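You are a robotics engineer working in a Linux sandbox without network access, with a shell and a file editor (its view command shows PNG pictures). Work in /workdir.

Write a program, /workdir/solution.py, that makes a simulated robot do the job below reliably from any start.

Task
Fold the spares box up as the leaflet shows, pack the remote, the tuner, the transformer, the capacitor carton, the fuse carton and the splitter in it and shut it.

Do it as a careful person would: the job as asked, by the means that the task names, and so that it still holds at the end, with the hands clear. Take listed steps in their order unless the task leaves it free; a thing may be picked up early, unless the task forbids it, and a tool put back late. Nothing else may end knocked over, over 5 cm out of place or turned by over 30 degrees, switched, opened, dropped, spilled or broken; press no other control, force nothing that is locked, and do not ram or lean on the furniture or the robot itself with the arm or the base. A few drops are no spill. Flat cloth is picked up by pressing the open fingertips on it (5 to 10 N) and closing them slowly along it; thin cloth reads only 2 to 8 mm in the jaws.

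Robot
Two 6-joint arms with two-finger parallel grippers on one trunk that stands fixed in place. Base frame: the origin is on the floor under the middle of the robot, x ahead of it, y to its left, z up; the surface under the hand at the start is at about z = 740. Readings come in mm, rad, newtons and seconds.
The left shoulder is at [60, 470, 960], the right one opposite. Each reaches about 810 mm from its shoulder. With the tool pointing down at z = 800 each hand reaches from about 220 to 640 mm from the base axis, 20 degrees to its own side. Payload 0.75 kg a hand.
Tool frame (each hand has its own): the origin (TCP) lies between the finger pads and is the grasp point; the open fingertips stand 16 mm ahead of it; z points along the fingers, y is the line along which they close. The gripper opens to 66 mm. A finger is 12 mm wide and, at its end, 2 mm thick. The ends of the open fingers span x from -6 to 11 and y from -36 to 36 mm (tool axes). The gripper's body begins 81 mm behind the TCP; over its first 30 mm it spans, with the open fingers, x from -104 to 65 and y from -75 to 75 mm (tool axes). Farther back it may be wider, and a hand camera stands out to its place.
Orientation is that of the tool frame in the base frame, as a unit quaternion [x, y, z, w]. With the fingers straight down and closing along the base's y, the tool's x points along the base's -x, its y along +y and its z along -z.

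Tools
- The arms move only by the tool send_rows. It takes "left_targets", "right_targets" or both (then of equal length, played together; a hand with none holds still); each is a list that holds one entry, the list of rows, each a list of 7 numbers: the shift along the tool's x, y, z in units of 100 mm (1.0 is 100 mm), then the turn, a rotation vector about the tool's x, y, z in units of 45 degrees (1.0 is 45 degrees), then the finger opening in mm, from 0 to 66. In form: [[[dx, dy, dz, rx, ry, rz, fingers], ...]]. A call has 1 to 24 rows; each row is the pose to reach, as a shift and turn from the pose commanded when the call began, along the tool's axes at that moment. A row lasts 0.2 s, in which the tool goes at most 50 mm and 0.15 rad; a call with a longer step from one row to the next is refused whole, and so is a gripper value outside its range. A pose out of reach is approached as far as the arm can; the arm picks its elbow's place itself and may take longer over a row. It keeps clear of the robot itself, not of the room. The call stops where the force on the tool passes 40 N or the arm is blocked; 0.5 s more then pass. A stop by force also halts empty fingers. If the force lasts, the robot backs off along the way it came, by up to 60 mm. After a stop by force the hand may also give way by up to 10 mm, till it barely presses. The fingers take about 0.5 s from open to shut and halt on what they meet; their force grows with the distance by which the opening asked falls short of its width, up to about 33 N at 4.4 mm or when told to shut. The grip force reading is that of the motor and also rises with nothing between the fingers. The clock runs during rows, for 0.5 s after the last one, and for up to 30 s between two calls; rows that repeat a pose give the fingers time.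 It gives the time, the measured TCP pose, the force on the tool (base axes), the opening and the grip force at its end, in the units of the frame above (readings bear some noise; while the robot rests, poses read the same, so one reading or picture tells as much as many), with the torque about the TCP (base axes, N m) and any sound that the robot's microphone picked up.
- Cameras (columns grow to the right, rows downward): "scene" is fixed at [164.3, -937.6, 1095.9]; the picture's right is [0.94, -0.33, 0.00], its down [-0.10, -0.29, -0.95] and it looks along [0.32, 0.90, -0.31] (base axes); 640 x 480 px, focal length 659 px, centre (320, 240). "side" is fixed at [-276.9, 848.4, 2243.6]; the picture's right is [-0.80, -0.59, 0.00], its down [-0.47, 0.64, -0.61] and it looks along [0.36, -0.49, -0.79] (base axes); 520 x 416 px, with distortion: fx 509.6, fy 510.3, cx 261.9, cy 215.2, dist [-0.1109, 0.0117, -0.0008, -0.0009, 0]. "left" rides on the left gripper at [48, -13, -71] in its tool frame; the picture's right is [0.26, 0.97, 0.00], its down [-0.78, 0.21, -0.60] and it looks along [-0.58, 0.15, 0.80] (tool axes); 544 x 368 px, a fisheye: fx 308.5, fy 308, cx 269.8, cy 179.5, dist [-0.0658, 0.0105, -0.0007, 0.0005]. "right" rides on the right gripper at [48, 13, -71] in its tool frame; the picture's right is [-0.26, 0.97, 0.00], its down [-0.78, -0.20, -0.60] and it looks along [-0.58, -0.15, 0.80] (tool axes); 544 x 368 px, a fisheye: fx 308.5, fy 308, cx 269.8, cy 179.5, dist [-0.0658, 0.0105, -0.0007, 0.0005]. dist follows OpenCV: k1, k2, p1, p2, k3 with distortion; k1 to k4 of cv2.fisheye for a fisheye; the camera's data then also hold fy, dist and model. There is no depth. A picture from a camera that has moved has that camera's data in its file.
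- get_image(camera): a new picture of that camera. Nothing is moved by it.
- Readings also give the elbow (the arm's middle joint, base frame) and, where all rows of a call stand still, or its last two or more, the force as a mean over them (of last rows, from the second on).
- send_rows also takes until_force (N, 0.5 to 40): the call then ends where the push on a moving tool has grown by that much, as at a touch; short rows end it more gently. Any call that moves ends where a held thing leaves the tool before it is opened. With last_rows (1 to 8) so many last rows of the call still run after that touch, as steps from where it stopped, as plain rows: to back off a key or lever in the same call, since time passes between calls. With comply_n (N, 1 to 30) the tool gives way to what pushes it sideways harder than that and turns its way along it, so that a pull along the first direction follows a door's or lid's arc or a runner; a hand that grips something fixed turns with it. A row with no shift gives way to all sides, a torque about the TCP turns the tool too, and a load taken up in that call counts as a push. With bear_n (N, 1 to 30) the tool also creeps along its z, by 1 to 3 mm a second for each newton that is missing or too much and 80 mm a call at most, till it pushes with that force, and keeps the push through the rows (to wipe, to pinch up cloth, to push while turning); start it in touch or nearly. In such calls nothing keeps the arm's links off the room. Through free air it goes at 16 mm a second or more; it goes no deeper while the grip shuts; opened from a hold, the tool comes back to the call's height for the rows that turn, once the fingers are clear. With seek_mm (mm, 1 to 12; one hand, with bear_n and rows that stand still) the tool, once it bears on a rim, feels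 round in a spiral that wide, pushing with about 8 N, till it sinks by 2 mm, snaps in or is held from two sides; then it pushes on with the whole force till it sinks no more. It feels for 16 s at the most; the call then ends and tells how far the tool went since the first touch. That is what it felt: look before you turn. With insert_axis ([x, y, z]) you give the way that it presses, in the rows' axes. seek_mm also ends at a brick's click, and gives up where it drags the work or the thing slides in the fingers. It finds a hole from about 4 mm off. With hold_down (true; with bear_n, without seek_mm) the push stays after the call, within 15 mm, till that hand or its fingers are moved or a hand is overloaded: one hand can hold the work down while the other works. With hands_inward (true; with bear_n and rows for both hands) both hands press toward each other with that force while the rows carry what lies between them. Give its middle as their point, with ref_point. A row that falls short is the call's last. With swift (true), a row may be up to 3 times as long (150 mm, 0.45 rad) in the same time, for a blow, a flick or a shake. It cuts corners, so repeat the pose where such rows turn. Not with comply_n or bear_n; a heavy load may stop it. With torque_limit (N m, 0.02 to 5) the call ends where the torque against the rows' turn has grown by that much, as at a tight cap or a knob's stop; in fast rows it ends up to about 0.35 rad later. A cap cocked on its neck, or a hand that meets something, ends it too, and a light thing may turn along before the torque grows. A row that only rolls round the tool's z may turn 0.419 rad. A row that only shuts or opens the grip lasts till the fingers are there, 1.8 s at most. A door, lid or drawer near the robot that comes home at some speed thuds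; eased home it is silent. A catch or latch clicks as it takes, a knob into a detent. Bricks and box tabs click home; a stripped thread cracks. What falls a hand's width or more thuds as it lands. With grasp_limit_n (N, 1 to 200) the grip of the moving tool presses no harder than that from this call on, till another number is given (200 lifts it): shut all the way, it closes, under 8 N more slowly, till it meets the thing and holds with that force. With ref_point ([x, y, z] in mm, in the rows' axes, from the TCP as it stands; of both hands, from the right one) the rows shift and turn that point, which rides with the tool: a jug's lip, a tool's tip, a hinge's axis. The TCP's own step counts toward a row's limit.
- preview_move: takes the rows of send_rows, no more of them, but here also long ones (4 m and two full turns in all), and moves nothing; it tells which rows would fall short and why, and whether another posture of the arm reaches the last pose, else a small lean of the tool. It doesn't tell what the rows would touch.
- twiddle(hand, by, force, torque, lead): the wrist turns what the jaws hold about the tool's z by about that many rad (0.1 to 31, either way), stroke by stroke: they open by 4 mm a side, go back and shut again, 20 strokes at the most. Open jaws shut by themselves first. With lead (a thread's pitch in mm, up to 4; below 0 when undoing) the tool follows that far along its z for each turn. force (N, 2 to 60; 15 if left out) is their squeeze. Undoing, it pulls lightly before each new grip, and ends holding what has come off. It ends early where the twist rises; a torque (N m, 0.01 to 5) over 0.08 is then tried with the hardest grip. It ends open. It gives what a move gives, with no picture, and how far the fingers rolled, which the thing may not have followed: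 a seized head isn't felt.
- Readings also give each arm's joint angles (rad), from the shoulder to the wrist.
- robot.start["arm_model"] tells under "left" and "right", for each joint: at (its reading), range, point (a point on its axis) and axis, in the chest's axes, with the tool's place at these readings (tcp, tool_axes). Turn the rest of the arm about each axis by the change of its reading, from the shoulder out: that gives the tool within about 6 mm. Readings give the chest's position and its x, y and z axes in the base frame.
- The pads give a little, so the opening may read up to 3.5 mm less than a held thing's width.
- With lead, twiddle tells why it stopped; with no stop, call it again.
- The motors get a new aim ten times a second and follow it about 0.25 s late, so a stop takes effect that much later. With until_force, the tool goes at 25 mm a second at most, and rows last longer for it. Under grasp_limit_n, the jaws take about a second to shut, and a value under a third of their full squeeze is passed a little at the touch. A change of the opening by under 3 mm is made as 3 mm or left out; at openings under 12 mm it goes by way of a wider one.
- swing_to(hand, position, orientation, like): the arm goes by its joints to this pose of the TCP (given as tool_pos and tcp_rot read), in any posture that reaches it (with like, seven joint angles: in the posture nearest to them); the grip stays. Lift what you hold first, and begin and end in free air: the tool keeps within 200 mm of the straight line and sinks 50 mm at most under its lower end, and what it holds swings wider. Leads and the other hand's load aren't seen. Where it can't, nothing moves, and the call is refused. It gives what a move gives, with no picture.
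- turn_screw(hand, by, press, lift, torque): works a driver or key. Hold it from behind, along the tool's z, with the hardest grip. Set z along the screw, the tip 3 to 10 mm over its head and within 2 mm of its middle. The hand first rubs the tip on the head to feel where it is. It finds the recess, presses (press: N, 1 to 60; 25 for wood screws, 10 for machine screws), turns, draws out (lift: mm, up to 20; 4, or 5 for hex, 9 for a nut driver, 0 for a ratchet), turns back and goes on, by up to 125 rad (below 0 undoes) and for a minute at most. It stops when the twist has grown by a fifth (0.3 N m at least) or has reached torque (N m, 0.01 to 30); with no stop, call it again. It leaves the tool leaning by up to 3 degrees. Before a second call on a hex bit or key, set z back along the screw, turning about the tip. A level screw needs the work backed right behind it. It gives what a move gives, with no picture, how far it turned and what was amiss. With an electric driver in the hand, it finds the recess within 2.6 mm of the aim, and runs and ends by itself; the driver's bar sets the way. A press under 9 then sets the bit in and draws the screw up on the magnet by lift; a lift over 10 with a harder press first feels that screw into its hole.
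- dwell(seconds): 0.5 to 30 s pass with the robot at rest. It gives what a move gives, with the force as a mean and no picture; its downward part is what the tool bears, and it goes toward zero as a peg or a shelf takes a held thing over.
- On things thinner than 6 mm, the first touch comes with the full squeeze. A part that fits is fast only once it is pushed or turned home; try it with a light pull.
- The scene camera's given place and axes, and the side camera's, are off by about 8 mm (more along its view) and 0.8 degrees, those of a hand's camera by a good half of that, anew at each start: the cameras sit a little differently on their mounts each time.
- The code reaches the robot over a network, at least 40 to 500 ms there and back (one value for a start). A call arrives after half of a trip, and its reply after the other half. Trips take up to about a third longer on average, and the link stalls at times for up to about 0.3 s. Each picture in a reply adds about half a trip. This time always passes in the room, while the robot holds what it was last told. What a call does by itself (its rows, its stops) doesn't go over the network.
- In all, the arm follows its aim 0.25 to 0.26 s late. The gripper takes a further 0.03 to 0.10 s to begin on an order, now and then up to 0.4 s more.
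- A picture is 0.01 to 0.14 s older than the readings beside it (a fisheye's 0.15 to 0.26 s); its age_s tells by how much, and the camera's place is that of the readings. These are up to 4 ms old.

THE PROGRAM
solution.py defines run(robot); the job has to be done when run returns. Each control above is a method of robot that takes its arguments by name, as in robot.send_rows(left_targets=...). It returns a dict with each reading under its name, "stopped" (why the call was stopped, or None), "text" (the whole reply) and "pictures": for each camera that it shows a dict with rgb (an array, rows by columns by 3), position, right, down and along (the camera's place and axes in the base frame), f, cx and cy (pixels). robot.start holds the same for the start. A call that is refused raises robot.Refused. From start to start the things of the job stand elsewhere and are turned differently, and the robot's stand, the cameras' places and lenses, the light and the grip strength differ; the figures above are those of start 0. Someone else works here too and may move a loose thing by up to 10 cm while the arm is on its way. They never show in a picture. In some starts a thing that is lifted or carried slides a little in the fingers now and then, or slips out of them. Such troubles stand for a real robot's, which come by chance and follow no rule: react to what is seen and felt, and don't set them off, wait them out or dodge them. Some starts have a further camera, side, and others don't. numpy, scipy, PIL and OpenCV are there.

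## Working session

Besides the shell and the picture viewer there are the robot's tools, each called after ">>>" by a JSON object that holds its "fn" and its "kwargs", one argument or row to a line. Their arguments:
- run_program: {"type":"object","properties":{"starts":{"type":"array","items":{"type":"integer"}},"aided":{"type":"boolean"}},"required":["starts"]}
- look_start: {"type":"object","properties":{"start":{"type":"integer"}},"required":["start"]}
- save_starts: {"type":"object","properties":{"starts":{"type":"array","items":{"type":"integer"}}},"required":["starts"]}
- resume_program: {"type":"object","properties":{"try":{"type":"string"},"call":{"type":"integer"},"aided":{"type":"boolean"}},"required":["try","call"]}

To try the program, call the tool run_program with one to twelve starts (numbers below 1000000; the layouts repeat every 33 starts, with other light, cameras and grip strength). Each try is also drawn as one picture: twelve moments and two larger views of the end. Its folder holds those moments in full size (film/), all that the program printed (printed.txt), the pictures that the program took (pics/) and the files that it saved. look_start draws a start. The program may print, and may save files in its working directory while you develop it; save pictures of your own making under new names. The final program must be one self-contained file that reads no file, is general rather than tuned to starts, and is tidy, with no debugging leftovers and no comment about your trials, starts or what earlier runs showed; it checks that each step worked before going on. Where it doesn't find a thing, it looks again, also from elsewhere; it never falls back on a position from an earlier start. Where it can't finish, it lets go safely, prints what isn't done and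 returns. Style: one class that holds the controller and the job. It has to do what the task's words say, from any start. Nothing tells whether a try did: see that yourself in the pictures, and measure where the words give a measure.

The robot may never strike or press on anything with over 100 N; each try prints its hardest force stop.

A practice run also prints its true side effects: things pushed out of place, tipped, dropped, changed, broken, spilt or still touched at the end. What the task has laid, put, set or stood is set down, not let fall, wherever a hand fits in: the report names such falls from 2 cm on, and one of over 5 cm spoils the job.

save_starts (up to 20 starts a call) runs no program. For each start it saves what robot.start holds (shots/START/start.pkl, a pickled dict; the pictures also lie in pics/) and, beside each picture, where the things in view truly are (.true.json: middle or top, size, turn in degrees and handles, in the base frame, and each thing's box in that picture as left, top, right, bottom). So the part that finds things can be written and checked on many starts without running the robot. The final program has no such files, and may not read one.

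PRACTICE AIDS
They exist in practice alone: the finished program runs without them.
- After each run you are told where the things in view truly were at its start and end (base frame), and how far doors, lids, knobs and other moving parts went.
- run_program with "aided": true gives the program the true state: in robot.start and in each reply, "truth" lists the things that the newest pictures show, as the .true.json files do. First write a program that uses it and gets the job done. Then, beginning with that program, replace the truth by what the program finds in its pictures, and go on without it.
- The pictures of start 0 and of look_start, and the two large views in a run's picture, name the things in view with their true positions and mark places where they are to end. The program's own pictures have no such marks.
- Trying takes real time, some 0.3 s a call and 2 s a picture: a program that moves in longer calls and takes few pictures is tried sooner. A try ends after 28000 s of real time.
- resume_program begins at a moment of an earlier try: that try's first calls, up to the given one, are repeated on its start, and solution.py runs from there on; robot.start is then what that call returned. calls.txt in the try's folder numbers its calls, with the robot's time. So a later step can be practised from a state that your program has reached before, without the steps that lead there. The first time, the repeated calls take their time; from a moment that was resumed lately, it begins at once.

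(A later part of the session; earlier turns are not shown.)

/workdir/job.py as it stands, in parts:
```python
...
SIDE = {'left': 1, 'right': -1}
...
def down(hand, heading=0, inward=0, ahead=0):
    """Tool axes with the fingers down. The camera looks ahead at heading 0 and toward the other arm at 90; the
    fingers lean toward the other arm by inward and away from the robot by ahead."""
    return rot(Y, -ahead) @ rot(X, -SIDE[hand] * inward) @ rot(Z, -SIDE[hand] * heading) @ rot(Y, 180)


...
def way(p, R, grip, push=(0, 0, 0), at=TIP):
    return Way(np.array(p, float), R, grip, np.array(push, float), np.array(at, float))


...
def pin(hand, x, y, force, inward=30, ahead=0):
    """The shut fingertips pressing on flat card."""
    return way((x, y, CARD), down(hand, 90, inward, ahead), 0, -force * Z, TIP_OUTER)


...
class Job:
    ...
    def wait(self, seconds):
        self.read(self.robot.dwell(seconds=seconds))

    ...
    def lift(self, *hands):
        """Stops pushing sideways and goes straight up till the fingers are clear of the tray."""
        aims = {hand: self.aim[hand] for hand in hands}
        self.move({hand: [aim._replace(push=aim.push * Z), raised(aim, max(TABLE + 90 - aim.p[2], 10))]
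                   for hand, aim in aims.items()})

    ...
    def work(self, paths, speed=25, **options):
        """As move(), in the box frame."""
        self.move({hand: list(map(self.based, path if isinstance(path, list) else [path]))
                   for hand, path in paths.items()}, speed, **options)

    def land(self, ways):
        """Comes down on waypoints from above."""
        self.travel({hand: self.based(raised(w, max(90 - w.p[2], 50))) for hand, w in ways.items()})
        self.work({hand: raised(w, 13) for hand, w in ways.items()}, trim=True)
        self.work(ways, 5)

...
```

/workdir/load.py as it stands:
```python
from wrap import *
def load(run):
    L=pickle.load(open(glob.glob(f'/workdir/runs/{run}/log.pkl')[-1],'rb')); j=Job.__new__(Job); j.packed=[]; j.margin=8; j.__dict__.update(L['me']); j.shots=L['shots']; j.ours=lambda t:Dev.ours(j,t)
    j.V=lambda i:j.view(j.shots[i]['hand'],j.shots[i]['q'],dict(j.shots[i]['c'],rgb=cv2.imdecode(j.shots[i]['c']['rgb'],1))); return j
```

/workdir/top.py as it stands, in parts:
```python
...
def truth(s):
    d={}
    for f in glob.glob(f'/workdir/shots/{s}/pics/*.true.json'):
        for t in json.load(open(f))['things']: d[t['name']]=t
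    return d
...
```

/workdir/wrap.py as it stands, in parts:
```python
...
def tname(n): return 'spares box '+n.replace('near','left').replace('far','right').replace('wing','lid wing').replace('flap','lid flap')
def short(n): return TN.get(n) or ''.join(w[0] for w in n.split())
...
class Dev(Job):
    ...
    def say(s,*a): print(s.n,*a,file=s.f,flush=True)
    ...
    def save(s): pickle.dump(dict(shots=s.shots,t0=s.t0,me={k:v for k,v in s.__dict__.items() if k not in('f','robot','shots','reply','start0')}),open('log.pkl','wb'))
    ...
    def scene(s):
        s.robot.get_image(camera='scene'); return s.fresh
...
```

```bash
cd /workdir && for s in 93 87; do echo "=== $s"; ./lg 069_start$s | awk '/KEPT square the sides/{f=1} /KEPT roll the front/{f=0} f' | cut -c1-140 | tail -26; done; for d in runs/069_*; do ./lg $(basename $d) | grep -o -E "Wt=[0-9]+" | tr '\n' ' ' | sed 's/Wt=//g' | cut -c1-150; echo; done
```

```text
=== 93
350 LOOK roll the front wall 0.90 (391,-58,-1) err [-1.5 -0.7 -1. ] *fW=16/18 nfe=83/88
351 m l (0,50,92) e(0,0,2) g0 r (-1,-209,89) e(-1,-1,-1) g0
352 m l (1,50,17) e(1,0,1) g0 r (-2,-210,21) e(-2,-2,0) g0
353 m l (-1,54,-1) e(-1,4,-3) g0 r (1,-208,6) e(1,0,-2) g0
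354 m r (1,-84,92) e(1,4,2) g54
355 m r (1,-71,88) e(1,1,2) g54 l (-2,53,-1) e(-2,3,-3) g0
355 . 30 -0.3 4.9
356 m r (1,-55,74) e(1,3,2) g55 l (-1,54,0) e(-1,4,-3) g0
356 . 60 0.6 5.3
357 m r (0,-51,54) e(0,2,2) g55 l (-2,53,0) e(-1,4,-3) g0
357 . 90 1.7 7.3
358 m r (0,-57,34) e(0,0,-1) g46 l (-2,53,0) e(-1,4,-3) g0
358 . 120 -0.2 7.2
359 m r (0,-68,24) e(0,0,0) g29 l (-2,53,0) e(-1,3,-3) g0
359 . 150 0.7 7.5
360 m l (-2,53,-1) e(-2,3,-3) g0 r (3,-93,14) e(3,5,6) g22
361 m r (3,-81,15) e(3,7,4) g20
362 m r (3,-86,15) e(3,2,4) g11
363 m r (2,-88,13) e(2,0,2) g9
364 m r (3,-87,13) e(3,1,2) g8
365 !! heard: click, click
365 m r (2,-88,12) e(2,1,1) g9
366 m r (0,-90,8) e(0,-1,-3) g40
367 m l (0,49,90) e(0,-1,0) g0 r (1,-88,90) e(1,1,0) g40
369 m l (-25,231,289) e(0,1,-1) g65 r (-25,-191,289) e(0,-1,-1) g65
372 LOOK roll the front wall 0.92 (387,-52,-1) err [-1.6 1.4 -0.4] *fW=90/87 *Wt=79/82 *iW=100/99 ffe=90/83
=== 87
372 m l (-3,53,1) e(-3,3,-1) g0 r (1,-208,8) e(1,0,0) g0 Fl(-5,8,30)/(-17,21,36)
373 m r (1,-86,92) e(1,2,2) g54 Fl(-5,6,29)/(-18,21,36)
374 m r (1,-72,88) e(1,1,2) g54 l (-2,53,2) e(-2,3,-1) g0 Fl(-5,9,25)/(-18,26,37)
374 . 30 0.4 5.2
375 m r (1,-54,73) e(1,4,1) g55 l (-2,53,1) e(-2,3,-1) g0 Fl(-3,7,26)/(-15,21,37)
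375 . 60 -0.5 4.8
376 m r (1,-50,57) e(1,3,4) g55 l (-2,52,2) e(-1,3,0) g0 Fl(-4,6,24)/(-14,17,36)
376 . 90 4.5 10.1
377 m r (1,-54,51) e(1,-2,-1) g55 l (-2,53,2) e(-1,3,0) g0 Fl(-4,8,26)/(-14,17,36)
377 . 90 -1.3 8.6
378 m r (0,-59,37) e(0,-2,3) g47 l (-3,53,2) e(-2,2,-1) g0 Fl(-3,2,26)/(-14,12,37)
378 . 120 1.4 9.7
379 !! stopped in row 2 (right hand): the held thing left the tool; the commanded pose is now the measured one stopped in row 2 (right hand)
380 m r (1,-75,18) e(1,-6,-6) g31 l (-2,53,2) e(-2,2,-1) g0
380 . 150 -8.5 5.9
381 m l (-1,53,2) e(-1,3,-1) g0 r (-1,-96,8) e(-1,2,0) g24 Fl(-3,4,25)/(-16,18,38)
382 m r (-2,-89,9) e(-2,0,-2) g8
383 m r (-2,-88,9) e(-2,0,-2) g9
384 m r (-3,-89,8) e(-3,-1,-3) g9
385 m r (-2,-88,7) e(-2,0,-4) g9 Fl(-3,3,25)/(-14,17,36)
386 !! heard: click, click
386 m r (-2,-90,7) e(-2,-1,-4) g9
387 m r (0,-94,6) e(0,-6,-5) g39
388 m l (2,50,87) e(2,0,-3) g0 r (2,-92,86) e(2,-4,-4) g39
390 m l (-25,231,288) e(0,1,-2) g65 r (-25,-193,286) e(0,-3,-4) g65
393 LOOK roll the front wall 0.91 (386,-50,-3) err [-2.8 1.4 -0.1] *fW=90/89 *Wt=78/83 *iW=101/99 nfe=90/85 fbe=89/85
81 80 80 78 78 78 78 78 78 78 78 78 77 77 77 77 77 77 77 77 77 77 77 77 77 77 77 77 77 77 77 77 

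80 79 79 79 79 79 79 79 79 79 79 79 79 79 79 79 79 79 79 79 79 79 79 79 79 79 79 79 79 

79 79 79 79 79 79 79 78 78 78 78 78 78 78 78 78 78 78 78 78 78 78 78 78 78 78 78 78 78 78 78 78 

80 80 80 80 80 80 80 80 80 80 80 80 80 80 80 80 80 80 80 80 80 80 80 80 

80 79 79 79 79 79 79 79 79 79 79 79 79 79 79 79 79 79 79 79 79 79 79 

80 80 80 80 80 79 79 79 79 78 78 78 78 78 78 78 78 78 78 78 78 78 78 78 78 78 78 78 78 78 

81 81 81 81 81 81 81 81 81 81 81 81 81 81 

79 80 80 80 80 80 80 80 80 80 80 80 80 80 80 80 80 80 80 80 80 80 80 80 80 80 80 80 80 

78 78 78 77 77 77 77 77 76 76 76 76 76 76 76 76 76 76 76 76 76 76 76 76 76 76 76 76 76 76 76 76 

79 79 79 79 79 79 78 79 79 79 78 78 78 78 78 78 78 78 78 78 78 78 78 78 78 78 78 78 78 78 78 78 

79 79 79 79 79 79 79 79 79 79 79 79 79 79 79 79 79 79 79 79 79 79 79 79 79 79 79 79 79 79 

79 80 80 80 80 80 80 80 80 80 80 80 80 80 80 80 80 80 80 80 80 80 
```

```bash
cd /workdir && ./lg 069_start87 | grep -E "KEPT (square|roll|raise)"; cat > solution.py <<'EOF'
import sys; sys.path.insert(0,'/workdir')
from wrap import *
class E(Dev):
    def pk(s,tag):
        T=s.scene(); s.say(tag,*['%s=%.1f'%(short(n),T[tname(n)]['now']) for n in ('front wall','wall top','inner wall') if tname(n) in T])
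def run(robot):
    s=E(robot); s.tag='x'
    try:
        s.pk('start')
        for force,y,secs in ((10,-87,2),(18,-86,20),(25,-85,30)):
            s.land({'right': way((0, y, 50), down('right', 90), 50, -force * Z)})
            s.pk('press %d'%force); s.wait(secs); s.pk('held'); s.lift('right'); s.pk('free'); s.wait(15); s.pk('later')
        s.wait(30); s.wait(30); s.pk('much later')
    finally: s.save()
EOF
```

```text
354 KEPT square the sides t=607
394 KEPT roll the front wall t=682
444 KEPT raise the lid t=789
```

>>> {"fn": "resume_program", "kwargs": {
  "try": "069_start87",
  "call": 394,
  "aided": true
}}

```text
start 87: the program ran to its end; ended at 868 s after 34 calls; force stops 0; side effects: none; picture: runs/070_start87/film.png
truly, at the start (base frame, mm): spares box middle [360.0, -127.0, 741.0], turned -19.0 degrees; remote middle [257.0, 255.0, 749.0], turned -171.0 degrees; spares box inside top [361.0, -126.0, 743.0], turned -19.0 degrees; tuner middle [420.0, -396.0, 748.0], turned 142.0 degrees; transformer middle [487.0, 260.0, 756.0], turned 66.0 degrees; capacitor carton middle [524.0, -402.0, 755.0], turned -50.0 degrees; fuse carton middle [273.0, -383.0, 751.0], turned 21.0 degrees; splitter middle [447.0, -487.0, 750.0], turned 40.0 degrees; spares box left back ear middle [267.0, 28.0, 741.0], turned to 0.0 degrees (shut 90.0, open 0.0); spares box left side middle [228.0, -80.0, 741.0], turned to 0.0 degrees (shut 90.0, open 0.0); spares box back wall middle [399.0, -18.0, 741.0], turned to -0.0 degrees (shut 90.0, open 0.0); spares box left lid wing middle [314.0, 133.0, 741.0], turned to 0.0 degrees (shut 90.0, open 0.0); spares box left front ear middle [189.0, -191.0, 741.0], turned to -0.0 degrees (shut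 90.0, open 0.0); spares box inner wall middle [304.0, -288.0, 741.0], turned to 0.0 degrees (shut 90.0, open 0.0); spares box wall top middle [313.0, -262.0, 741.0], turned to -0.0 degrees (shut 90.0, open 0.0); spares box lid middle [436.0, 86.0, 741.0], turned to 0.0 degrees (shut 90.0, open 0.0)
truly, at the end (base frame, mm): spares box middle [382.0, -49.0, 742.0], turned -3.0 degrees; remote middle [304.0, 336.0, 749.0], turned -89.0 degrees; spares box inside top [382.0, -47.0, 743.0], turned -3.0 degrees; tuner middle [420.0, -396.0, 748.0], turned 142.0 degrees; transformer middle [421.0, 332.0, 756.0], turned -179.0 degrees; capacitor carton middle [524.0, -402.0, 755.0], turned -50.0 degrees; fuse carton middle [273.0, -383.0, 751.0], turned 21.0 degrees; splitter middle [447.0, -487.0, 750.0], turned 40.0 degrees; spares box wall top middle [377.0, -137.0, 790.0], turned to 89.4 degrees (shut 90.0, open 0.0); spares box inner wall middle [377.0, -134.0, 766.0], turned to 89.7 degrees (shut 90.0, open 0.0); spares box front wall middle [377.0, -141.0, 766.0], turned to 89.4 degrees (shut 90.0, open 0.0); spares box right front ear middle [465.0, -142.0, 766.0], turned to 89.6 degrees (shut 90.0, open 0.0); spares box left front ear middle [290.0, -133.0, 766.0], turned to 89.6 degrees (shut 90.0, open 0.0); spares box right side middle [498.0, -55.0, 766.0], turned to 89.4 degrees (shut 90.0, open 0.0); spares box left side middle [265.0, -43.0, 766.0], turned to 89.2 degrees (shut 90.0, open 0.0); spares box right back ear middle [476.0, 35.0, 766.0], turned to 89.3 degrees (shut 90.0, open 0.0)
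truly, parts that move: spares box left back ear turns from 90 (shut) to 0 (open) degrees: 0 at the start, -24.1 to 156.6 on the way, 85.3 at the end; spares box left side turns from 90 (shut) to 0 (open) degrees: 0 at the start, 0 to 145 on the way, 89.2 at the end; spares box back wall turns from 90 (shut) to 0 (open) degrees: -0 at the start, -0.4 to 9.9 on the way, 0 at the end; spares box left lid wing turns from 90 (shut) to 0 (open) degrees: 0 at the start, 0 to 1.4 on the way, 1.2 at the end; spares box left front ear turns from 90 (shut) to 0 (open) degrees: -0 at the start, -24.2 to 151.2 on the way, 89.6 at the end; spares box inner wall turns from 90 (shut) to 0 (open) degrees: 0 at the start, 0 to 110.4 on the way, 89.7 at the end; spares box wall top turns from 90 (shut) to 0 (open) degrees: -0 at the start, -0.1 to 89.4 on the way, 89.4 at the end; spares box lid turns from 90 (shut) to 0 (open) degrees: 0 at the start, -0.4 to 0.1 on the way, -0.1 at the end
```

```bash
cd /workdir && ./lg 070_start87 | cut -c1-150
```

```text
394 resumed after ['roll the front wall'] 682.9
395 start fW=89.5 Wt=78.4 iW=100.6
396 m r (0,-88,102) e(0,-1,2) g49
397 m r (-2,-87,64) e(-2,0,1) g49
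398 m r (-2,-86,51) e(-2,1,1) g49
399 press 10 fW=90.5 Wt=79.6 iW=99.4
401 held fW=90.5 Wt=79.6 iW=99.4
402 m r (0,-85,89) e(0,2,-1) g49
403 free fW=89.5 Wt=79.7 iW=99.3
405 later fW=89.5 Wt=79.7 iW=99.3
406 m r (0,-85,99) e(0,1,-1) g49
407 m r (1,-85,65) e(1,1,2) g49
408 m r (-4,-88,50) e(-4,-2,0) g49
409 press 18 fW=90.5 Wt=85.1 iW=94.0
411 held fW=90.5 Wt=88.7 iW=90.4
412 m r (-1,-86,89) e(-1,0,-1) g49
413 free fW=89.4 Wt=88.8 iW=90.4
415 later fW=89.4 Wt=88.8 iW=90.4
416 m r (0,-86,99) e(0,-1,-1) g49
417 m r (0,-87,63) e(0,-2,0) g49
418 m r (-3,-90,50) e(-3,-5,0) g49 Fr(-1,-1,27)/(-7,-9,37)
419 press 25 fW=90.5 Wt=89.1 iW=90.0
421 held fW=90.5 Wt=89.3 iW=89.8
422 m r (0,-83,87) e(0,2,-3) g49
423 free fW=89.4 Wt=89.4 iW=89.7
425 later fW=89.4 Wt=89.4 iW=89.7
428 much later fW=89.4 Wt=89.4 iW=89.7
```

```bash
cd /workdir; cat > solution.py <<'EOF'
import sys; sys.path.insert(0,'/workdir')
from wrap import *
class E(Dev):
    def pk(s,tag):
        T=s.scene(); s.say(tag,*['%s=%.1f'%(short(n),T[tname(n)]['now']) for n in ('front wall','wall top','inner wall') if tname(n) in T])
def run(robot):
    s=E(robot); s.tag='x'
    try:
        s.land({'left':pin('left', 0, 50, 22, 35)})
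        for force,y in ((22,-86),(22,-83)):
            s.land({'right': way((0, y, 50), down('right', 90), 50, -force * Z)})
            s.pk('press %d'%force); s.wait(2); s.pk('held'); s.wait(3); s.pk('held'); s.lift('right'); s.pk('free')
    finally: s.save()
EOF
```

```text
(no output)
```

>>> {"fn": "resume_program", "kwargs": {
  "try": "069_start87",
  "call": 394,
  "aided": true
}}

```text
start 87: the program ran to its end; ended at 716 s after 23 calls; force stops 0; side effects: spares box is still touched; picture: runs/071_start87/film.png
truly, at the start (base frame, mm): spares box middle [360.0, -127.0, 741.0], turned -19.0 degrees; remote middle [257.0, 255.0, 749.0], turned -171.0 degrees; spares box inside top [361.0, -126.0, 743.0], turned -19.0 degrees; tuner middle [420.0, -396.0, 748.0], turned 142.0 degrees; transformer middle [487.0, 260.0, 756.0], turned 66.0 degrees; capacitor carton middle [524.0, -402.0, 755.0], turned -50.0 degrees; fuse carton middle [273.0, -383.0, 751.0], turned 21.0 degrees; splitter middle [447.0, -487.0, 750.0], turned 40.0 degrees; spares box left back ear middle [267.0, 28.0, 741.0], turned to 0.0 degrees (shut 90.0, open 0.0); spares box left side middle [228.0, -80.0, 741.0], turned to 0.0 degrees (shut 90.0, open 0.0); spares box back wall middle [399.0, -18.0, 741.0], turned to -0.0 degrees (shut 90.0, open 0.0); spares box left lid wing middle [314.0, 133.0, 741.0], turned to 0.0 degrees (shut 90.0, open 0.0); spares box left front ear middle [189.0, -191.0, 741.0], turned to -0.0 degrees (shut 90.0, open 0.0); spares box inner wall middle [304.0, -288.0, 741.0], turned to 0.0 degrees (shut 90.0, open 0.0); spares box wall top middle [313.0, -262.0, 741.0], turned to -0.0 degrees (shut 90.0, open 0.0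); spares box lid middle [436.0, 86.0, 741.0], turned to 0.0 degrees (shut 90.0, open 0.0)
truly, at the end (base frame, mm): spares box middle [386.0, -48.0, 741.0], turned -3.0 degrees; remote middle [304.0, 336.0, 749.0], turned -89.0 degrees; spares box inside top [386.0, -47.0, 743.0], turned -3.0 degrees; tuner middle [420.0, -396.0, 748.0], turned 142.0 degrees; transformer middle [421.0, 332.0, 756.0], turned -179.0 degrees; capacitor carton middle [524.0, -402.0, 755.0], turned -50.0 degrees; fuse carton middle [273.0, -383.0, 751.0], turned 21.0 degrees; splitter middle [447.0, -487.0, 750.0], turned 40.0 degrees; spares box wall top middle [382.0, -137.0, 790.0], turned to 84.4 degrees (shut 90.0, open 0.0); spares box back wall middle [391.0, 67.0, 742.0], turned to 0.3 degrees (shut 90.0, open 0.0); spares box inner wall middle [382.0, -133.0, 767.0], turned to 94.7 degrees (shut 90.0, open 0.0); spares box front wall middle [381.0, -140.0, 766.0], turned to 89.4 degrees (shut 90.0, open 0.0); spares box left back ear middle [300.0, 46.0, 766.0], turned to 85.3 degrees (shut 90.0, open 0.0); spares box right back ear middle [479.0, 36.0, 766.0], turned to 89.3 degrees (shut 90.0, open 0.0); spares box left side middle [269.0, -43.0, 766.0], turned to 88.9 degrees (shut 90.0, open 0.0); spares box right side middle [502.0, -53.0, 766.0], turned to 89.5 degrees (shut 90.0, open 0.0)
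truly, parts that move: spares box left back ear turns from 90 (shut) to 0 (open) degrees: 0 at the start, 0 to 85.3 on the way, 85.3 at the end; spares box left side turns from 90 (shut) to 0 (open) degrees: 0 at the start, 0 to 88.9 on the way, 88.9 at the end; spares box back wall turns from 90 (shut) to 0 (open) degrees: -0 at the start, -0 to 0.3 on the way, 0.3 at the end; spares box left lid wing turns from 90 (shut) to 0 (open) degrees: 0 at the start, 0 to 1.1 on the way, 1.1 at the end; spares box left front ear turns from 90 (shut) to 0 (open) degrees: -0 at the start, -0 to -0 on the way, -0 at the end; spares box inner wall turns from 90 (shut) to 0 (open) degrees: 0 at the start, 0 to 100.6 on the way, 94.7 at the end; spares box wall top turns from 90 (shut) to 0 (open) degrees: -0 at the start, -0 to 84.4 on the way, 84.4 at the end; spares box lid turns from 90 (shut) to 0 (open) degrees: 0 at the start, -0.1 to 0 on the way, -0.1 at the end
```

```bash
cd /workdir && ./lg | cut -c1-150
```

```text
394 resumed after ['roll the front wall'] 682.9
395 m l (1,49,89) e(1,-1,-1) g0
396 m l (0,51,16) e(0,1,0) g0
397 m l (0,53,1) e(0,3,-1) g0 Fl(-7,10,27)/(-11,14,34)
398 m r (0,-87,101) e(0,-1,1) g49 Fl(-7,9,26)/(-8,12,35)
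399 m r (0,-86,64) e(0,0,1) g49 Fl(-6,9,26)/(-7,10,35)
400 m r (0,-90,50) e(0,-4,0) g49 Fl(-6,10,25)/(-6,10,33) Fr(-1,-5,27)/(-5,-9,33)
401 press 22 fW=89.8 Wt=81.2 iW=97.9
403 held fW=89.8 Wt=82.1 iW=97.0
405 held fW=89.8 Wt=82.8 iW=96.3
406 m r (-1,-86,92) e(-1,0,2) g49 Fl(-5,10,28)/(-4,7,32)
407 free fW=89.4 Wt=83.0 iW=96.1
408 m r (0,-84,102) e(0,-1,2) g49 Fl(-5,8,27)/(-2,6,32)
409 m r (-1,-84,64) e(-1,-1,1) g49 Fl(-5,7,27)/(-2,6,32)
410 m r (2,-90,50) e(2,-7,0) g49 Fl(-4,9,24)/(-2,6,31) Fr(-2,-8,26)/(-9,-15,33)
411 press 22 fW=89.6 Wt=83.1 iW=96.0
413 held fW=89.7 Wt=83.7 iW=95.4
415 held fW=89.7 Wt=84.2 iW=94.9
416 m r (-1,-83,91) e(-1,0,1) g49 Fl(-4,8,29)/(-3,7,31)
417 free fW=89.4 Wt=84.4 iW=94.7
```

```bash
cd /workdir && cat > solution.py <<'EOF'
import sys; sys.path.insert(0,'/workdir')
from wrap import *
class E(Dev):
    def pk(s,tag):
        T=s.scene(); s.say(tag,*['%s=%.1f'%(short(n),T[tname(n)]['now']) for n in ('front wall','wall top','inner wall') if tname(n) in T])
def run(robot):
    s=E(robot); s.tag='x'
    try:
        s.land({'left':pin('left', 0, 50, 22, 35)})
        top=lambda force: way((0, -85, 50), down('right', 90), 50, -force * Z)
        s.land({'right': top(4)}); s.pk('landed')
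        for force in (14,22):
            s.work({'right': top(force)},hold=2)
            s.pk('press %d'%force); s.wait(2); s.pk('held'); s.wait(3); s.pk('held')
        s.lift('right'); s.pk('free')
    finally: s.save()
EOF
```

```text
(no output)
```

>>> {"fn": "resume_program", "kwargs": {
  "try": "069_start87",
  "call": 394,
  "aided": true
}}

```text
start 87: the program ran to its end; ended at 714 s after 21 calls; force stops 0; side effects: spares box is still touched; picture: runs/072_start87/film.png
truly, at the start (base frame, mm): spares box middle [360.0, -127.0, 741.0], turned -19.0 degrees; remote middle [257.0, 255.0, 749.0], turned -171.0 degrees; spares box inside top [361.0, -126.0, 743.0], turned -19.0 degrees; tuner middle [420.0, -396.0, 748.0], turned 142.0 degrees; transformer middle [487.0, 260.0, 756.0], turned 66.0 degrees; capacitor carton middle [524.0, -402.0, 755.0], turned -50.0 degrees; fuse carton middle [273.0, -383.0, 751.0], turned 21.0 degrees; splitter middle [447.0, -487.0, 750.0], turned 40.0 degrees; spares box left back ear middle [267.0, 28.0, 741.0], turned to 0.0 degrees (shut 90.0, open 0.0); spares box left side middle [228.0, -80.0, 741.0], turned to 0.0 degrees (shut 90.0, open 0.0); spares box back wall middle [399.0, -18.0, 741.0], turned to -0.0 degrees (shut 90.0, open 0.0); spares box left lid wing middle [314.0, 133.0, 741.0], turned to 0.0 degrees (shut 90.0, open 0.0); spares box left front ear middle [189.0, -191.0, 741.0], turned to -0.0 degrees (shut 90.0, open 0.0); spares box inner wall middle [304.0, -288.0, 741.0], turned to 0.0 degrees (shut 90.0, open 0.0); spares box wall top middle [313.0, -262.0, 741.0], turned to -0.0 degrees (shut 90.0, open 0.0); spares box lid middle [436.0, 86.0,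 741.0], turned to 0.0 degrees (shut 90.0, open 0.0)
truly, at the end (base frame, mm): spares box middle [385.0, -48.0, 741.0], turned -3.0 degrees; remote middle [304.0, 336.0, 749.0], turned -89.0 degrees; spares box inside top [385.0, -46.0, 743.0], turned -3.0 degrees; tuner middle [420.0, -396.0, 748.0], turned 142.0 degrees; transformer middle [421.0, 332.0, 756.0], turned -179.0 degrees; capacitor carton middle [524.0, -402.0, 755.0], turned -50.0 degrees; fuse carton middle [273.0, -383.0, 751.0], turned 21.0 degrees; splitter middle [447.0, -487.0, 750.0], turned 40.0 degrees; spares box wall top middle [381.0, -136.0, 790.0], turned to 81.7 degrees (shut 90.0, open 0.0); spares box back wall middle [390.0, 68.0, 742.0], turned to 0.2 degrees (shut 90.0, open 0.0); spares box inner wall middle [381.0, -132.0, 767.0], turned to 97.4 degrees (shut 90.0, open 0.0); spares box front wall middle [381.0, -139.0, 766.0], turned to 89.5 degrees (shut 90.0, open 0.0); spares box left back ear middle [299.0, 47.0, 766.0], turned to 85.3 degrees (shut 90.0, open 0.0); spares box right back ear middle [479.0, 37.0, 766.0], turned to 89.3 degrees (shut 90.0, open 0.0); spares box left side middle [268.0, -43.0, 766.0], turned to 88.8 degrees (shut 90.0, open 0.0); spares box right side middle [502.0, -53.0, 766.0], turned to 89.5 degrees (shut 90.0, open 0.0)
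truly, parts that move: spares box left back ear turns from 90 (shut) to 0 (open) degrees: 0 at the start, 0 to 85.3 on the way, 85.3 at the end; spares box left side turns from 90 (shut) to 0 (open) degrees: 0 at the start, 0 to 88.8 on the way, 88.8 at the end; spares box back wall turns from 90 (shut) to 0 (open) degrees: -0 at the start, -0 to 0.2 on the way, 0.2 at the end; spares box left lid wing turns from 90 (shut) to 0 (open) degrees: 0 at the start, 0 to 1.1 on the way, 1.1 at the end; spares box left front ear turns from 90 (shut) to 0 (open) degrees: -0 at the start, -0 to -0 on the way, -0 at the end; spares box inner wall turns from 90 (shut) to 0 (open) degrees: 0 at the start, 0 to 100.6 on the way, 97.4 at the end; spares box wall top turns from 90 (shut) to 0 (open) degrees: -0 at the start, -0 to 81.7 on the way, 81.7 at the end; spares box lid turns from 90 (shut) to 0 (open) degrees: 0 at the start, -0.1 to 0 on the way, -0.1 at the end
```

```bash
cd /workdir && ./lg | cut -c1-150
```

```text
394 resumed after ['roll the front wall'] 682.9
395 m l (1,49,89) e(1,-1,-1) g0
396 m l (1,50,16) e(1,0,0) g0
397 m l (-2,53,1) e(-2,3,-1) g0 Fl(-5,9,26)/(-17,19,37)
398 m r (0,-86,101) e(0,-1,1) g49 Fl(-5,8,26)/(-17,19,36)
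399 m r (0,-85,64) e(0,0,1) g49 Fl(-4,7,26)/(-18,19,36)
400 m r (2,-84,55) e(2,1,5) g49 Fl(-4,7,24)/(-18,20,34)
401 landed fW=89.5 Wt=78.4 iW=100.6
402 m r (2,-87,51) e(2,-2,1) g49 Fl(-5,10,23)/(-14,17,34)
403 press 14 fW=89.5 Wt=78.4 iW=100.6
405 held fW=89.5 Wt=78.5 iW=100.5
407 held fW=89.5 Wt=78.6 iW=100.4
408 m r (2,-88,51) e(2,-3,1) g49 Fl(-6,10,22)/(-12,15,33) Fr(0,-6,25)/(-6,-10,31)
409 press 22 fW=89.4 Wt=80.5 iW=98.6
411 held fW=89.4 Wt=81.2 iW=97.9
413 held fW=89.4 Wt=81.6 iW=97.4
414 m r (-2,-85,90) e(-2,0,0) g49 Fl(-5,7,27)/(-11,15,34)
415 free fW=89.5 Wt=81.7 iW=97.4
```

```bash
cd /workdir && python - <<'EOF'
from load import *
for r in ('070_start87','071_start87','069_start85'):
    j=load(r)
    for n in ('spares box','spares box inner wall','spares box wall top','spares box front wall','spares box left side'):
        t=j.truth[n]; print(r[:3],{k:v for k,v in t.items() if k not in('box','handles','boxes')})
EOF
```

```text
070 {'name': 'spares box', 'centre': [382.0, -49.0, 742.0], 'size': [233.0, 183.0, 3.0], 'yaw': -3.0, 'tilt': 0, 'foot_top_z': [740.0, 743.0]}
070 {'name': 'spares box inner wall', 'centre': [377.0, -134.0, 766.0], 'moves': 'turns', 'axis': [-1.0, 0.05, 0.0], 'pivot': [377.0, -134.0, 790.0], 'now': 89.7, 'shut_open': [90.0, 0.0]}
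070 {'name': 'spares box wall top', 'centre': [377.0, -137.0, 790.0], 'moves': 'turns', 'axis': [-1.0, 0.05, 0.0], 'pivot': [377.0, -141.0, 789.0], 'now': 89.4, 'shut_open': [90.0, 0.0]}
070 {'name': 'spares box front wall', 'centre': [377.0, -141.0, 766.0], 'moves': 'turns', 'axis': [-1.0, 0.05, 0.0], 'pivot': [377.0, -140.0, 741.0], 'now': 89.4, 'shut_open': [90.0, 0.0]}
070 {'name': 'spares box left side', 'centre': [265.0, -43.0, 766.0], 'moves': 'turns', 'axis': [0.05, 1.0, 0.0], 'pivot': [265.0, -43.0, 742.0], 'now': 89.2, 'shut_open': [90.0, 0.0]}
071 {'name': 'spares box', 'centre': [385.0, -48.0, 741.0], 'size': [233.0, 183.0, 3.0], 'yaw': -3.0, 'tilt': 0, 'foot_top_z': [740.0, 743.0]}
071 {'name': 'spares box inner wall', 'centre': [382.0, -133.0, 767.0], 'moves': 'turns', 'axis': [-1.0, 0.04, 0.0], 'pivot': [382.0, -133.0, 790.0], 'now': 94.7, 'shut_open': [90.0, 0.0]}
071 {'name': 'spares box wall top', 'centre': [382.0, -137.0, 790.0], 'moves': 'turns', 'axis': [-1.0, 0.04, 0.0], 'pivot': [381.0, -140.0, 789.0], 'now': 84.4, 'shut_open': [90.0, 0.0]}
071 {'name': 'spares box front wall', 'centre': [381.0, -140.0, 766.0], 'moves': 'turns', 'axis': [-1.0, 0.04, 0.0], 'pivot': [381.0, -140.0, 741.0], 'now': 89.4, 'shut_open': [90.0, 0.0]}
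071 {'name': 'spares box left side', 'centre': [269.0, -43.0, 766.0], 'moves': 'turns', 'axis': [0.04, 1.0, 0.0], 'pivot': [269.0, -43.0, 741.0], 'now': 88.9, 'shut_open': [90.0, 0.0]}
069 {'name': 'spares box', 'centre': [395.0, -42.0, 741.0], 'size': [233.0, 183.0, 3.0], 'yaw': -1.0, 'tilt': 0, 'foot_top_z': [740.0, 743.0]}
069 {'name': 'spares box inner wall', 'centre': [394.0, -127.0, 767.0], 'moves': 'turns', 'axis': [-1.0, 0.01, 0.0], 'pivot': [394.0, -127.0, 791.0], 'now': 97.9, 'shut_open': [90.0, 0.0]}
069 {'name': 'spares box wall top', 'centre': [394.0, -130.0, 790.0], 'moves': 'turns', 'axis': [-1.0, 0.01, 0.0], 'pivot': [394.0, -134.0, 789.0], 'now': 81.1, 'shut_open': [90.0, 0.0]}
069 {'name': 'spares box front wall', 'centre': [394.0, -134.0, 766.0], 'moves': 'turns', 'axis': [-1.0, 0.01, 0.0], 'pivot': [394.0, -133.0, 741.0], 'now': 89.5, 'shut_open': [90.0, 0.0]}
069 {'name': 'spares box left side', 'centre': [278.0, -34.0, 766.0], 'moves': 'turns', 'axis': [0.0, 1.0, 0.0], 'pivot': [278.0, -34.0, 741.0], 'now': 89.9, 'shut_open': [90.0, 0.0]}
```

```bash
cd /workdir; cat > solution.py <<'EOF'
import sys; sys.path.insert(0,'/workdir')
from wrap import *
class E(Dev):
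    def pk(s,tag):
        T=s.scene(); s.say(tag,*['%s=%.1f'%(short(n),T[tname(n)]['now']) for n in ('front wall','wall top','inner wall','back wall') if tname(n) in T])
def run(robot):
    s=E(robot); s.tag='x'
    def pinch(lean, grip=0):
        return way((0, -88.3, 11), down('right', 0, lean), grip, -3 * Z)
    try:
        s.land({'left':pin('left', 0, 50, 22, 35),'right':pinch(0,40)})
        for a,b in ((6,-8),(6,-14)):
            s.work({'right':pinch(a,26)},hold=2); s.work({'right':pinch(a)},hold=3); s.pk('pinched')
            s.work({'right':pinch(b)},turn=2.3,hold=3); s.pk('rolled'); s.wait(3); s.pk('held')
            s.work({'right':pinch(b,30)},hold=3); s.pk('open')
        s.work({'right':pinch(0,40)},hold=2); s.lift(*SIDE); s.pk('free')
    finally: s.save()
EOF
```

```text
(no output)
```

>>> {"fn": "resume_program", "kwargs": {
  "try": "069_start87",
  "call": 394,
  "aided": true
}}

```text
start 87: the program ran to its end; ended at 722 s after 24 calls; force stops 0; side effects: none; picture: runs/073_start87/film.png
truly, at the start (base frame, mm): spares box middle [360.0, -127.0, 741.0], turned -19.0 degrees; remote middle [257.0, 255.0, 749.0], turned -171.0 degrees; spares box inside top [361.0, -126.0, 743.0], turned -19.0 degrees; tuner middle [420.0, -396.0, 748.0], turned 142.0 degrees; transformer middle [487.0, 260.0, 756.0], turned 66.0 degrees; capacitor carton middle [524.0, -402.0, 755.0], turned -50.0 degrees; fuse carton middle [273.0, -383.0, 751.0], turned 21.0 degrees; splitter middle [447.0, -487.0, 750.0], turned 40.0 degrees; spares box left back ear middle [267.0, 28.0, 741.0], turned to 0.0 degrees (shut 90.0, open 0.0); spares box left side middle [228.0, -80.0, 741.0], turned to 0.0 degrees (shut 90.0,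 open 0.0); spares box back wall middle [399.0, -18.0, 741.0], turned to -0.0 degrees (shut 90.0, open 0.0); spares box left lid wing middle [314.0, 133.0, 741.0], turned to 0.0 degrees (shut 90.0, open 0.0); spares box left front ear middle [189.0, -191.0, 741.0], turned to -0.0 degrees (shut 90.0, open 0.0); spares box inner wall middle [304.0, -288.0, 741.0], turned to 0.0 degrees (shut 90.0, open 0.0); spares box wall top middle [313.0, -262.0, 741.0], turned to -0.0 degrees (shut 90.0, open 0.0); spares box lid middle [436.0, 86.0, 741.0], turned to 0.0 degrees (shut 90.0, open 0.0)
truly, at the end (base frame, mm): spares box middle [378.0, -42.0, 741.0], turned -3.0 degrees; remote middle [304.0, 337.0, 749.0], turned -90.0 degrees; spares box inside top [378.0, -40.0, 743.0], turned -3.0 degrees; tuner middle [420.0, -396.0, 748.0], turned 142.0 degrees; transformer middle [421.0, 332.0, 756.0], turned -179.0 degrees; capacitor carton middle [524.0, -402.0, 755.0], turned -50.0 degrees; fuse carton middle [273.0, -383.0, 751.0], turned 21.0 degrees; splitter middle [447.0, -487.0, 750.0], turned 40.0 degrees; spares box wall top middle [373.0, -130.0, 790.0], turned to 77.4 degrees (shut 90.0, open 0.0); spares box inner wall middle [373.0, -126.0, 767.0], turned to 101.5 degrees (shut 90.0, open 0.0); spares box front wall middle [373.0, -133.0, 766.0], turned to 89.6 degrees (shut 90.0, open 0.0); spares box right back ear middle [472.0, 42.0, 766.0], turned to 89.3 degrees (shut 90.0, open 0.0); spares box back wall middle [384.0, 74.0, 742.0], turned to 0.0 degrees (shut 90.0, open 0.0); spares box left back ear middle [292.0, 53.0, 766.0], turned to 85.3 degrees (shut 90.0, open 0.0); spares box right side middle [494.0, -48.0, 766.0], turned to 89.5 degrees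 (shut 90.0, open 0.0); spares box left side middle [261.0, -35.0, 766.0], turned to 88.8 degrees (shut 90.0, open 0.0)
truly, parts that move: spares box left back ear turns from 90 (shut) to 0 (open) degrees: 0 at the start, 0 to 85.3 on the way, 85.3 at the end; spares box left side turns from 90 (shut) to 0 (open) degrees: 0 at the start, 0 to 88.8 on the way, 88.8 at the end; spares box back wall turns from 90 (shut) to 0 (open) degrees: -0 at the start, -0 to 0.2 on the way, 0 at the end; spares box left lid wing turns from 90 (shut) to 0 (open) degrees: 0 at the start, 0 to 1.1 on the way, 1.1 at the end; spares box left front ear turns from 90 (shut) to 0 (open) degrees: -0 at the start, -0 to -0 on the way, -0 at the end; spares box inner wall turns from 90 (shut) to 0 (open) degrees: 0 at the start, 0 to 102.2 on the way, 101.5 at the end; spares box wall top turns from 90 (shut) to 0 (open) degrees: -0 at the start, -0 to 78.7 on the way, 77.4 at the end; spares box lid turns from 90 (shut) to 0 (open) degrees: 0 at the start, -0.1 to 0 on the way, -0.1 at the end
```

```bash
cd /workdir && ./lg | cut -c1-110
```

```text
394 resumed after ['roll the front wall'] 682.9
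395 m l (1,53,89) e(1,3,-1) g0 r (-1,-88,92) e(-1,1,2) g39
396 m l (2,51,14) e(2,1,-1) g0 r (-1,-87,26) e(-1,1,2) g39
397 m l (0,53,1) e(0,3,-1) g0 r (-3,-90,8) e(-3,-2,-3) g39 Fl(-4,8,25)/(-11,14,34)
398 m r (0,-91,8) e(0,-3,-3) g25 Fl(-4,8,24)/(-11,14,34)
399 m r (-1,-90,8) e(-1,-1,-3) g9
400 pinched fW=89.6 Wt=78.7 iW=101.7
401 m r (-1,-91,9) e(-1,-2,-2) g9
402 rolled fW=90.5 Wt=78.7 iW=101.7
404 held fW=90.5 Wt=78.7 iW=101.7
405 m r (-2,-92,8) e(-2,-4,-3) g29
406 open fW=89.5 Wt=77.9 iW=101.1
407 m r (-1,-91,9) e(-1,-3,-2) g25
408 m r (-1,-91,10) e(-1,-2,-1) g9
409 pinched fW=89.6 Wt=78.1 iW=102.2
410 m r (0,-93,8) e(0,-5,-3) g14
411 rolled fW=90.5 Wt=78.2 iW=102.2
413 held fW=90.5 Wt=78.2 iW=102.2
414 m r (0,-94,9) e(0,-6,-2) g30
415 open fW=89.5 Wt=77.4 iW=101.5
416 m r (0,-90,9) e(0,-2,-2) g40
417 m l (0,50,91) e(0,0,1) g0 r (3,-87,90) e(3,2,0) g40
418 free fW=89.6 Wt=77.4 iW=101.5
```

```bash
cd /workdir; cat > solution.py <<'EOF'
import sys; sys.path.insert(0,'/workdir')
from wrap import *
class E(Dev):
    def pk(s,tag):
        T=s.scene(); s.say(tag,*['%s=%.1f'%(short(n),T[tname(n)]['now']) for n in ('front wall','wall top','inner wall','back wall') if tname(n) in T])
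def run(robot):
    s=E(robot); s.tag='x'
    try:
        top=lambda force: way((0, -85, 50.5), down('right', 90, -20), 50, (0, force/5, -force))
        s.land({'right': top(6)}); s.pk('landed')
        for force in (14,20):
            s.work({'right': top(force)},hold=2)
            s.pk('press %d'%force); s.wait(3); s.pk('held')
        s.lift('right'); s.pk('free')
    finally: s.save()
EOF
```

```text
(no output)
```

>>> {"fn": "resume_program", "kwargs": {
  "try": "069_start87",
  "call": 394,
  "aided": true
}}

```text
start 87: the program ran to its end; ended at 701 s after 14 calls; force stops 0; side effects: none; picture: runs/074_start87/film.png
truly, at the start (base frame, mm): spares box middle [360.0, -127.0, 741.0], turned -19.0 degrees; remote middle [257.0, 255.0, 749.0], turned -171.0 degrees; spares box inside top [361.0, -126.0, 743.0], turned -19.0 degrees; tuner middle [420.0, -396.0, 748.0], turned 142.0 degrees; transformer middle [487.0, 260.0, 756.0], turned 66.0 degrees; capacitor carton middle [524.0, -402.0, 755.0], turned -50.0 degrees; fuse carton middle [273.0, -383.0, 751.0], turned 21.0 degrees; splitter middle [447.0, -487.0, 750.0], turned 40.0 degrees; spares box left back ear middle [267.0, 28.0, 741.0], turned to 0.0 degrees (shut 90.0, open 0.0); spares box left side middle [228.0, -80.0, 741.0], turned to 0.0 degrees (shut 90.0, open 0.0); spares box back wall middle [399.0, -18.0, 741.0], turned to -0.0 degrees (shut 90.0, open 0.0); spares box left lid wing middle [314.0, 133.0, 741.0], turned to 0.0 degrees (shut 90.0, open 0.0); spares box left front ear middle [189.0, -191.0, 741.0], turned to -0.0 degrees (shut 90.0, open 0.0); spares box inner wall middle [304.0, -288.0, 741.0], turned to 0.0 degrees (shut 90.0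, open 0.0); spares box wall top middle [313.0, -262.0, 741.0], turned to -0.0 degrees (shut 90.0, open 0.0); spares box lid middle [436.0, 86.0, 741.0], turned to 0.0 degrees (shut 90.0, open 0.0)
truly, at the end (base frame, mm): spares box middle [383.0, -48.0, 742.0], turned -3.0 degrees; remote middle [304.0, 336.0, 749.0], turned -89.0 degrees; spares box inside top [383.0, -47.0, 743.0], turned -3.0 degrees; tuner middle [420.0, -396.0, 748.0], turned 142.0 degrees; transformer middle [421.0, 332.0, 756.0], turned -179.0 degrees; capacitor carton middle [524.0, -402.0, 755.0], turned -50.0 degrees; fuse carton middle [273.0, -383.0, 751.0], turned 21.0 degrees; splitter middle [447.0, -487.0, 750.0], turned 40.0 degrees; spares box wall top middle [379.0, -137.0, 790.0], turned to 85.5 degrees (shut 90.0, open 0.0); spares box inner wall middle [379.0, -133.0, 767.0], turned to 93.6 degrees (shut 90.0, open 0.0); spares box front wall middle [379.0, -140.0, 766.0], turned to 89.4 degrees (shut 90.0, open 0.0); spares box left side middle [266.0, -43.0, 766.0], turned to 89.0 degrees (shut 90.0, open 0.0); spares box right side middle [499.0, -53.0, 766.0], turned to 89.5 degrees (shut 90.0, open 0.0); spares box left back ear middle [297.0, 46.0, 766.0], turned to 85.3 degrees (shut 90.0, open 0.0); spares box right back ear middle [476.0, 36.0, 766.0], turned to 89.3 degrees (shut 90.0, open 0.0); spares box back wall middle [388.0, 67.0, 742.0], turned to -0.1 degrees (shut 90.0, open 0.0)
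truly, parts that move: spares box left back ear turns from 90 (shut) to 0 (open) degrees: 0 at the start, 0 to 85.3 on the way, 85.3 at the end; spares box left side turns from 90 (shut) to 0 (open) degrees: 0 at the start, 0 to 89 on the way, 89 at the end; spares box back wall turns from 90 (shut) to 0 (open) degrees: -0 at the start, -0.1 to -0 on the way, -0.1 at the end; spares box left lid wing turns from 90 (shut) to 0 (open) degrees: 0 at the start, 0 to 1.1 on the way, 1.1 at the end; spares box left front ear turns from 90 (shut) to 0 (open) degrees: -0 at the start, -0 to -0 on the way, -0 at the end; spares box inner wall turns from 90 (shut) to 0 (open) degrees: 0 at the start, 0 to 100.6 on the way, 93.6 at the end; spares box wall top turns from 90 (shut) to 0 (open) degrees: -0 at the start, -0 to 85.5 on the way, 85.5 at the end; spares box lid turns from 90 (shut) to 0 (open) degrees: 0 at the start, -0.1 to 0 on the way, -0.1 at the end
```

```bash
cd /workdir && ./lg | cut -c1-110
```

```text
394 resumed after ['roll the front wall'] 682.9
395 m r (0,-85,101) e(0,0,1) g49
396 m r (-1,-84,64) e(-1,1,0) g49
397 m r (-1,-84,52) e(-1,1,1) g49
398 landed fW=89.6 Wt=78.4 iW=100.6
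399 m r (-2,-84,51) e(-2,1,0) g49
400 press 14 fW=90.3 Wt=78.9 iW=100.1
402 held fW=90.3 Wt=79.2 iW=99.8
403 m r (-2,-84,50) e(-2,1,0) g49
404 press 20 fW=90.4 Wt=82.5 iW=96.5
406 held fW=90.4 Wt=85.1 iW=94.1
407 m r (-1,-83,91) e(-1,2,1) g49
408 free fW=89.4 Wt=85.5 iW=93.6
```

```bash
cd /workdir; for d in runs/057_* runs/060_* runs/061_* runs/068_* runs/069_*; do r=$(basename $d); ./lg $r | awk '/KEPT square the sides/{f=1} /KEPT roll the front/{f=0} f' > /tmp/x; n=$(grep -c -E "m r \([-0-9]+,-[89][0-9],(4[0-9]|5[0-9])\) .* g(49|50)" /tmp/x); c=$(grep -o click /tmp/x | wc -l); l=$(grep -c "Wt=" /tmp/x); if [ "$n" != 0 -o "$c" != 2 -o "$l" != 1 ]; then echo "$r press $n clicks $c looks $l $(grep -o -E '\*Wt=.*iW=[0-9/]+' /tmp/x | tr '\n' ' ')"; fi; done; cat runs/0{57,60,61,68,69}_*/log.txt | grep -o -E '\*Wt=[0-9]+/[0-9]+ \*iW=[0-9]+/[0-9]+' | sed -E 's/.*Wt=[0-9]+\/([0-9]+).*\/([0-9]+)/\1 \2/' | sort -n | uniq -c | awk '{printf "%s/%s ", $2,$3}'
```

```text
060_start22 press 0 clicks 0 looks 0 
060_start52 press 0 clicks 0 looks 0 
061_start22 press 2 clicks 2 looks 1 *Wt=81/83 *iW=98/99 
061_start52 press 2 clicks 2 looks 1 *Wt=82/83 *iW=96/99 
068_start60 press 0 clicks 0 looks 0 
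069_start68 press 1 clicks 2 looks 1 *Wt=81/83 *iW=98/99 
069_start82 press 1 clicks 2 looks 1 *Wt=80/84 *iW=98/99 
82/99 83/99 84/99 
```

```bash
cd /workdir && for r in 061_start22 069_start68 069_start82; do echo == $r; ./lg $r | awk '/KEPT square the sides/{f=1} /KEPT roll the front/{f=0} f' | awk '/\. 150/{g=1} g' | cut -c1-60 | sed -E 's/ F[lr].*//' | tr '\n' ';' | cut -c1-1300; echo; done
```

```text
== 061_start22
300 . 150 -4.4 6.0;301 m l (-3,51,1) e(-3,1,-1) g0 r (0,-94,12) e(0,4,4) g22;302 m r (0,-84,12) e(0,4,1) g18;303 m r (0,-86,13) e(0,2,2) g13;304 m r (0,-89,13) e(0,-1,2) g9;305 m r (0,-88,12) e(0,0,1) g9;306 m r (0,-89,11) e(0,-1,0) g9;307 m r (0,-88,11) e(0,0,0) g9;308 m r (-1,-89,10) e(-1,-1,-1) g9;309 m r (0,-89,10) e(0,0,-1) g9;310 m r (0,-90,10) e(0,-2,-1) g9;311 m r (-1,-89,10) e(-1,-1,-1) g9;312 m r (-1,-90,10) e(-1,-1,-1) g9;313 m r (-2,-90,9) e(-2,-2,-2) g40;314 m r (-1,-88,91) e(-1,0,1) g40;315 m r (1,-88,101) e(1,-1,1) g50;316 m r (0,-89,65) e(0,-2,2) g50;317 m r (-1,-88,50) e(-1,-1,0) g49;319 m r (0,-86,89) e(0,1,-1) g50;320 m r (-1,-87,97) e(-1,0,-3) g50;321 m r (0,-87,62) e(0,0,-1) g50;322 !! heard: click, click;322 m r (1,-89,50) e(1,-2,0) g49;324 m l (5,52,93) e(5,2,3) g0 r (2,-88,92) e(2,-1,2) g50;326 m l (-23,230,289) e(2,0,-1) g65 r (-26,-190,289) e(-1,0,;329 LOOK roll the front wall 0.94 (392,-56,-2) err [-0.1 -0.;

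== 069_start68
376 . 150 -10.6 8.3;377 m l (-2,51,1) e(-2,1,-2) g0 r (-1,-92,13) e(-1,6,5) g22;378 m r (-1,-87,14) e(-1,1,3) g8;379 m r (-1,-86,13) e(-1,2,2) g8;380 m r (-1,-87,12) e(-1,1,1) g9;381 m r (-2,-86,12) e(-2,2,1) g8;382 m r (-1,-87,12) e(-1,1,1) g9;383 m r (-2,-86,13) e(-2,2,2) g8;384 m r (-1,-88,11) e(-1,0,0) g9;385 m r (-1,-86,13) e(-1,2,2) g8;386 m r (-1,-87,11) e(-1,1,0) g9;387 m r (-1,-87,12) e(-1,2,1) g8;388 m r (-1,-87,11) e(-1,1,0) g9;389 m r (-1,-89,9) e(-1,-1,-2) g40;390 m r (-1,-87,91) e(-1,1,1) g40;391 m r (1,-86,104) e(1,1,4) g50;392 m r (0,-85,65) e(0,2,2) g50;393 !! heard: click, click;393 m r (-2,-89,49) e(-2,-2,-1) g49;395 m l (1,52,91) e(1,2,1) g0 r (1,-89,90) e(1,-2,0) g50;397 m l (-26,231,286) e(-1,1,-4) g66 r (-25,-193,288) e(0,-3;400 LOOK roll the front wall 0.92 (391,-59,-3) err [-0.8 -1.;

== 069_start82
332 . 150 -7.9 7.7;333 m l (-3,51,0) e(-3,1,-2) g0 r (-1,-93,12) e(-1,5,4) g25;334 m r (0,-87,13) e(0,1,2) g8;335 m r (0,-86,13) e(0,2,2) g8;336 m r (-1,-87,12) e(-1,1,1) g9;337 m r (-1,-86,12) e(-1,2,1) g8;338 m r (-1,-87,11) e(-1,1,0) g9;339 m r (0,-87,12) e(0,2,1) g8;340 m r (-2,-87,11) e(-2,1,0) g9;341 m r (-1,-87,11) e(-1,2,0) g8;342 m r (-2,-87,10) e(-2,1,-1) g9;343 m r (-2,-86,10) e(-2,2,-1) g8;344 m r (-2,-87,10) e(-2,1,-1) g9;345 m r (-2,-88,10) e(-2,0,-1) g40;346 m r (-1,-86,90) e(-1,2,0) g40;347 m r (2,-86,103) e(2,1,3) g50;348 m r (1,-86,65) e(1,1,2) g50;349 m r (-1,-90,51) e(-1,-3,1) g49;350 !! heard: click, click;351 m l (2,61,77) e(2,11,-13) g0 r (3,-86,98) e(3,1,8) g50;353 m l (-23,234,289) e(2,4,-1) g66 r (-26,-190,289) e(-1,0,;356 LOOK roll the front wall 0.88 (393,-48,-2) err [-0.9 1. ;
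```

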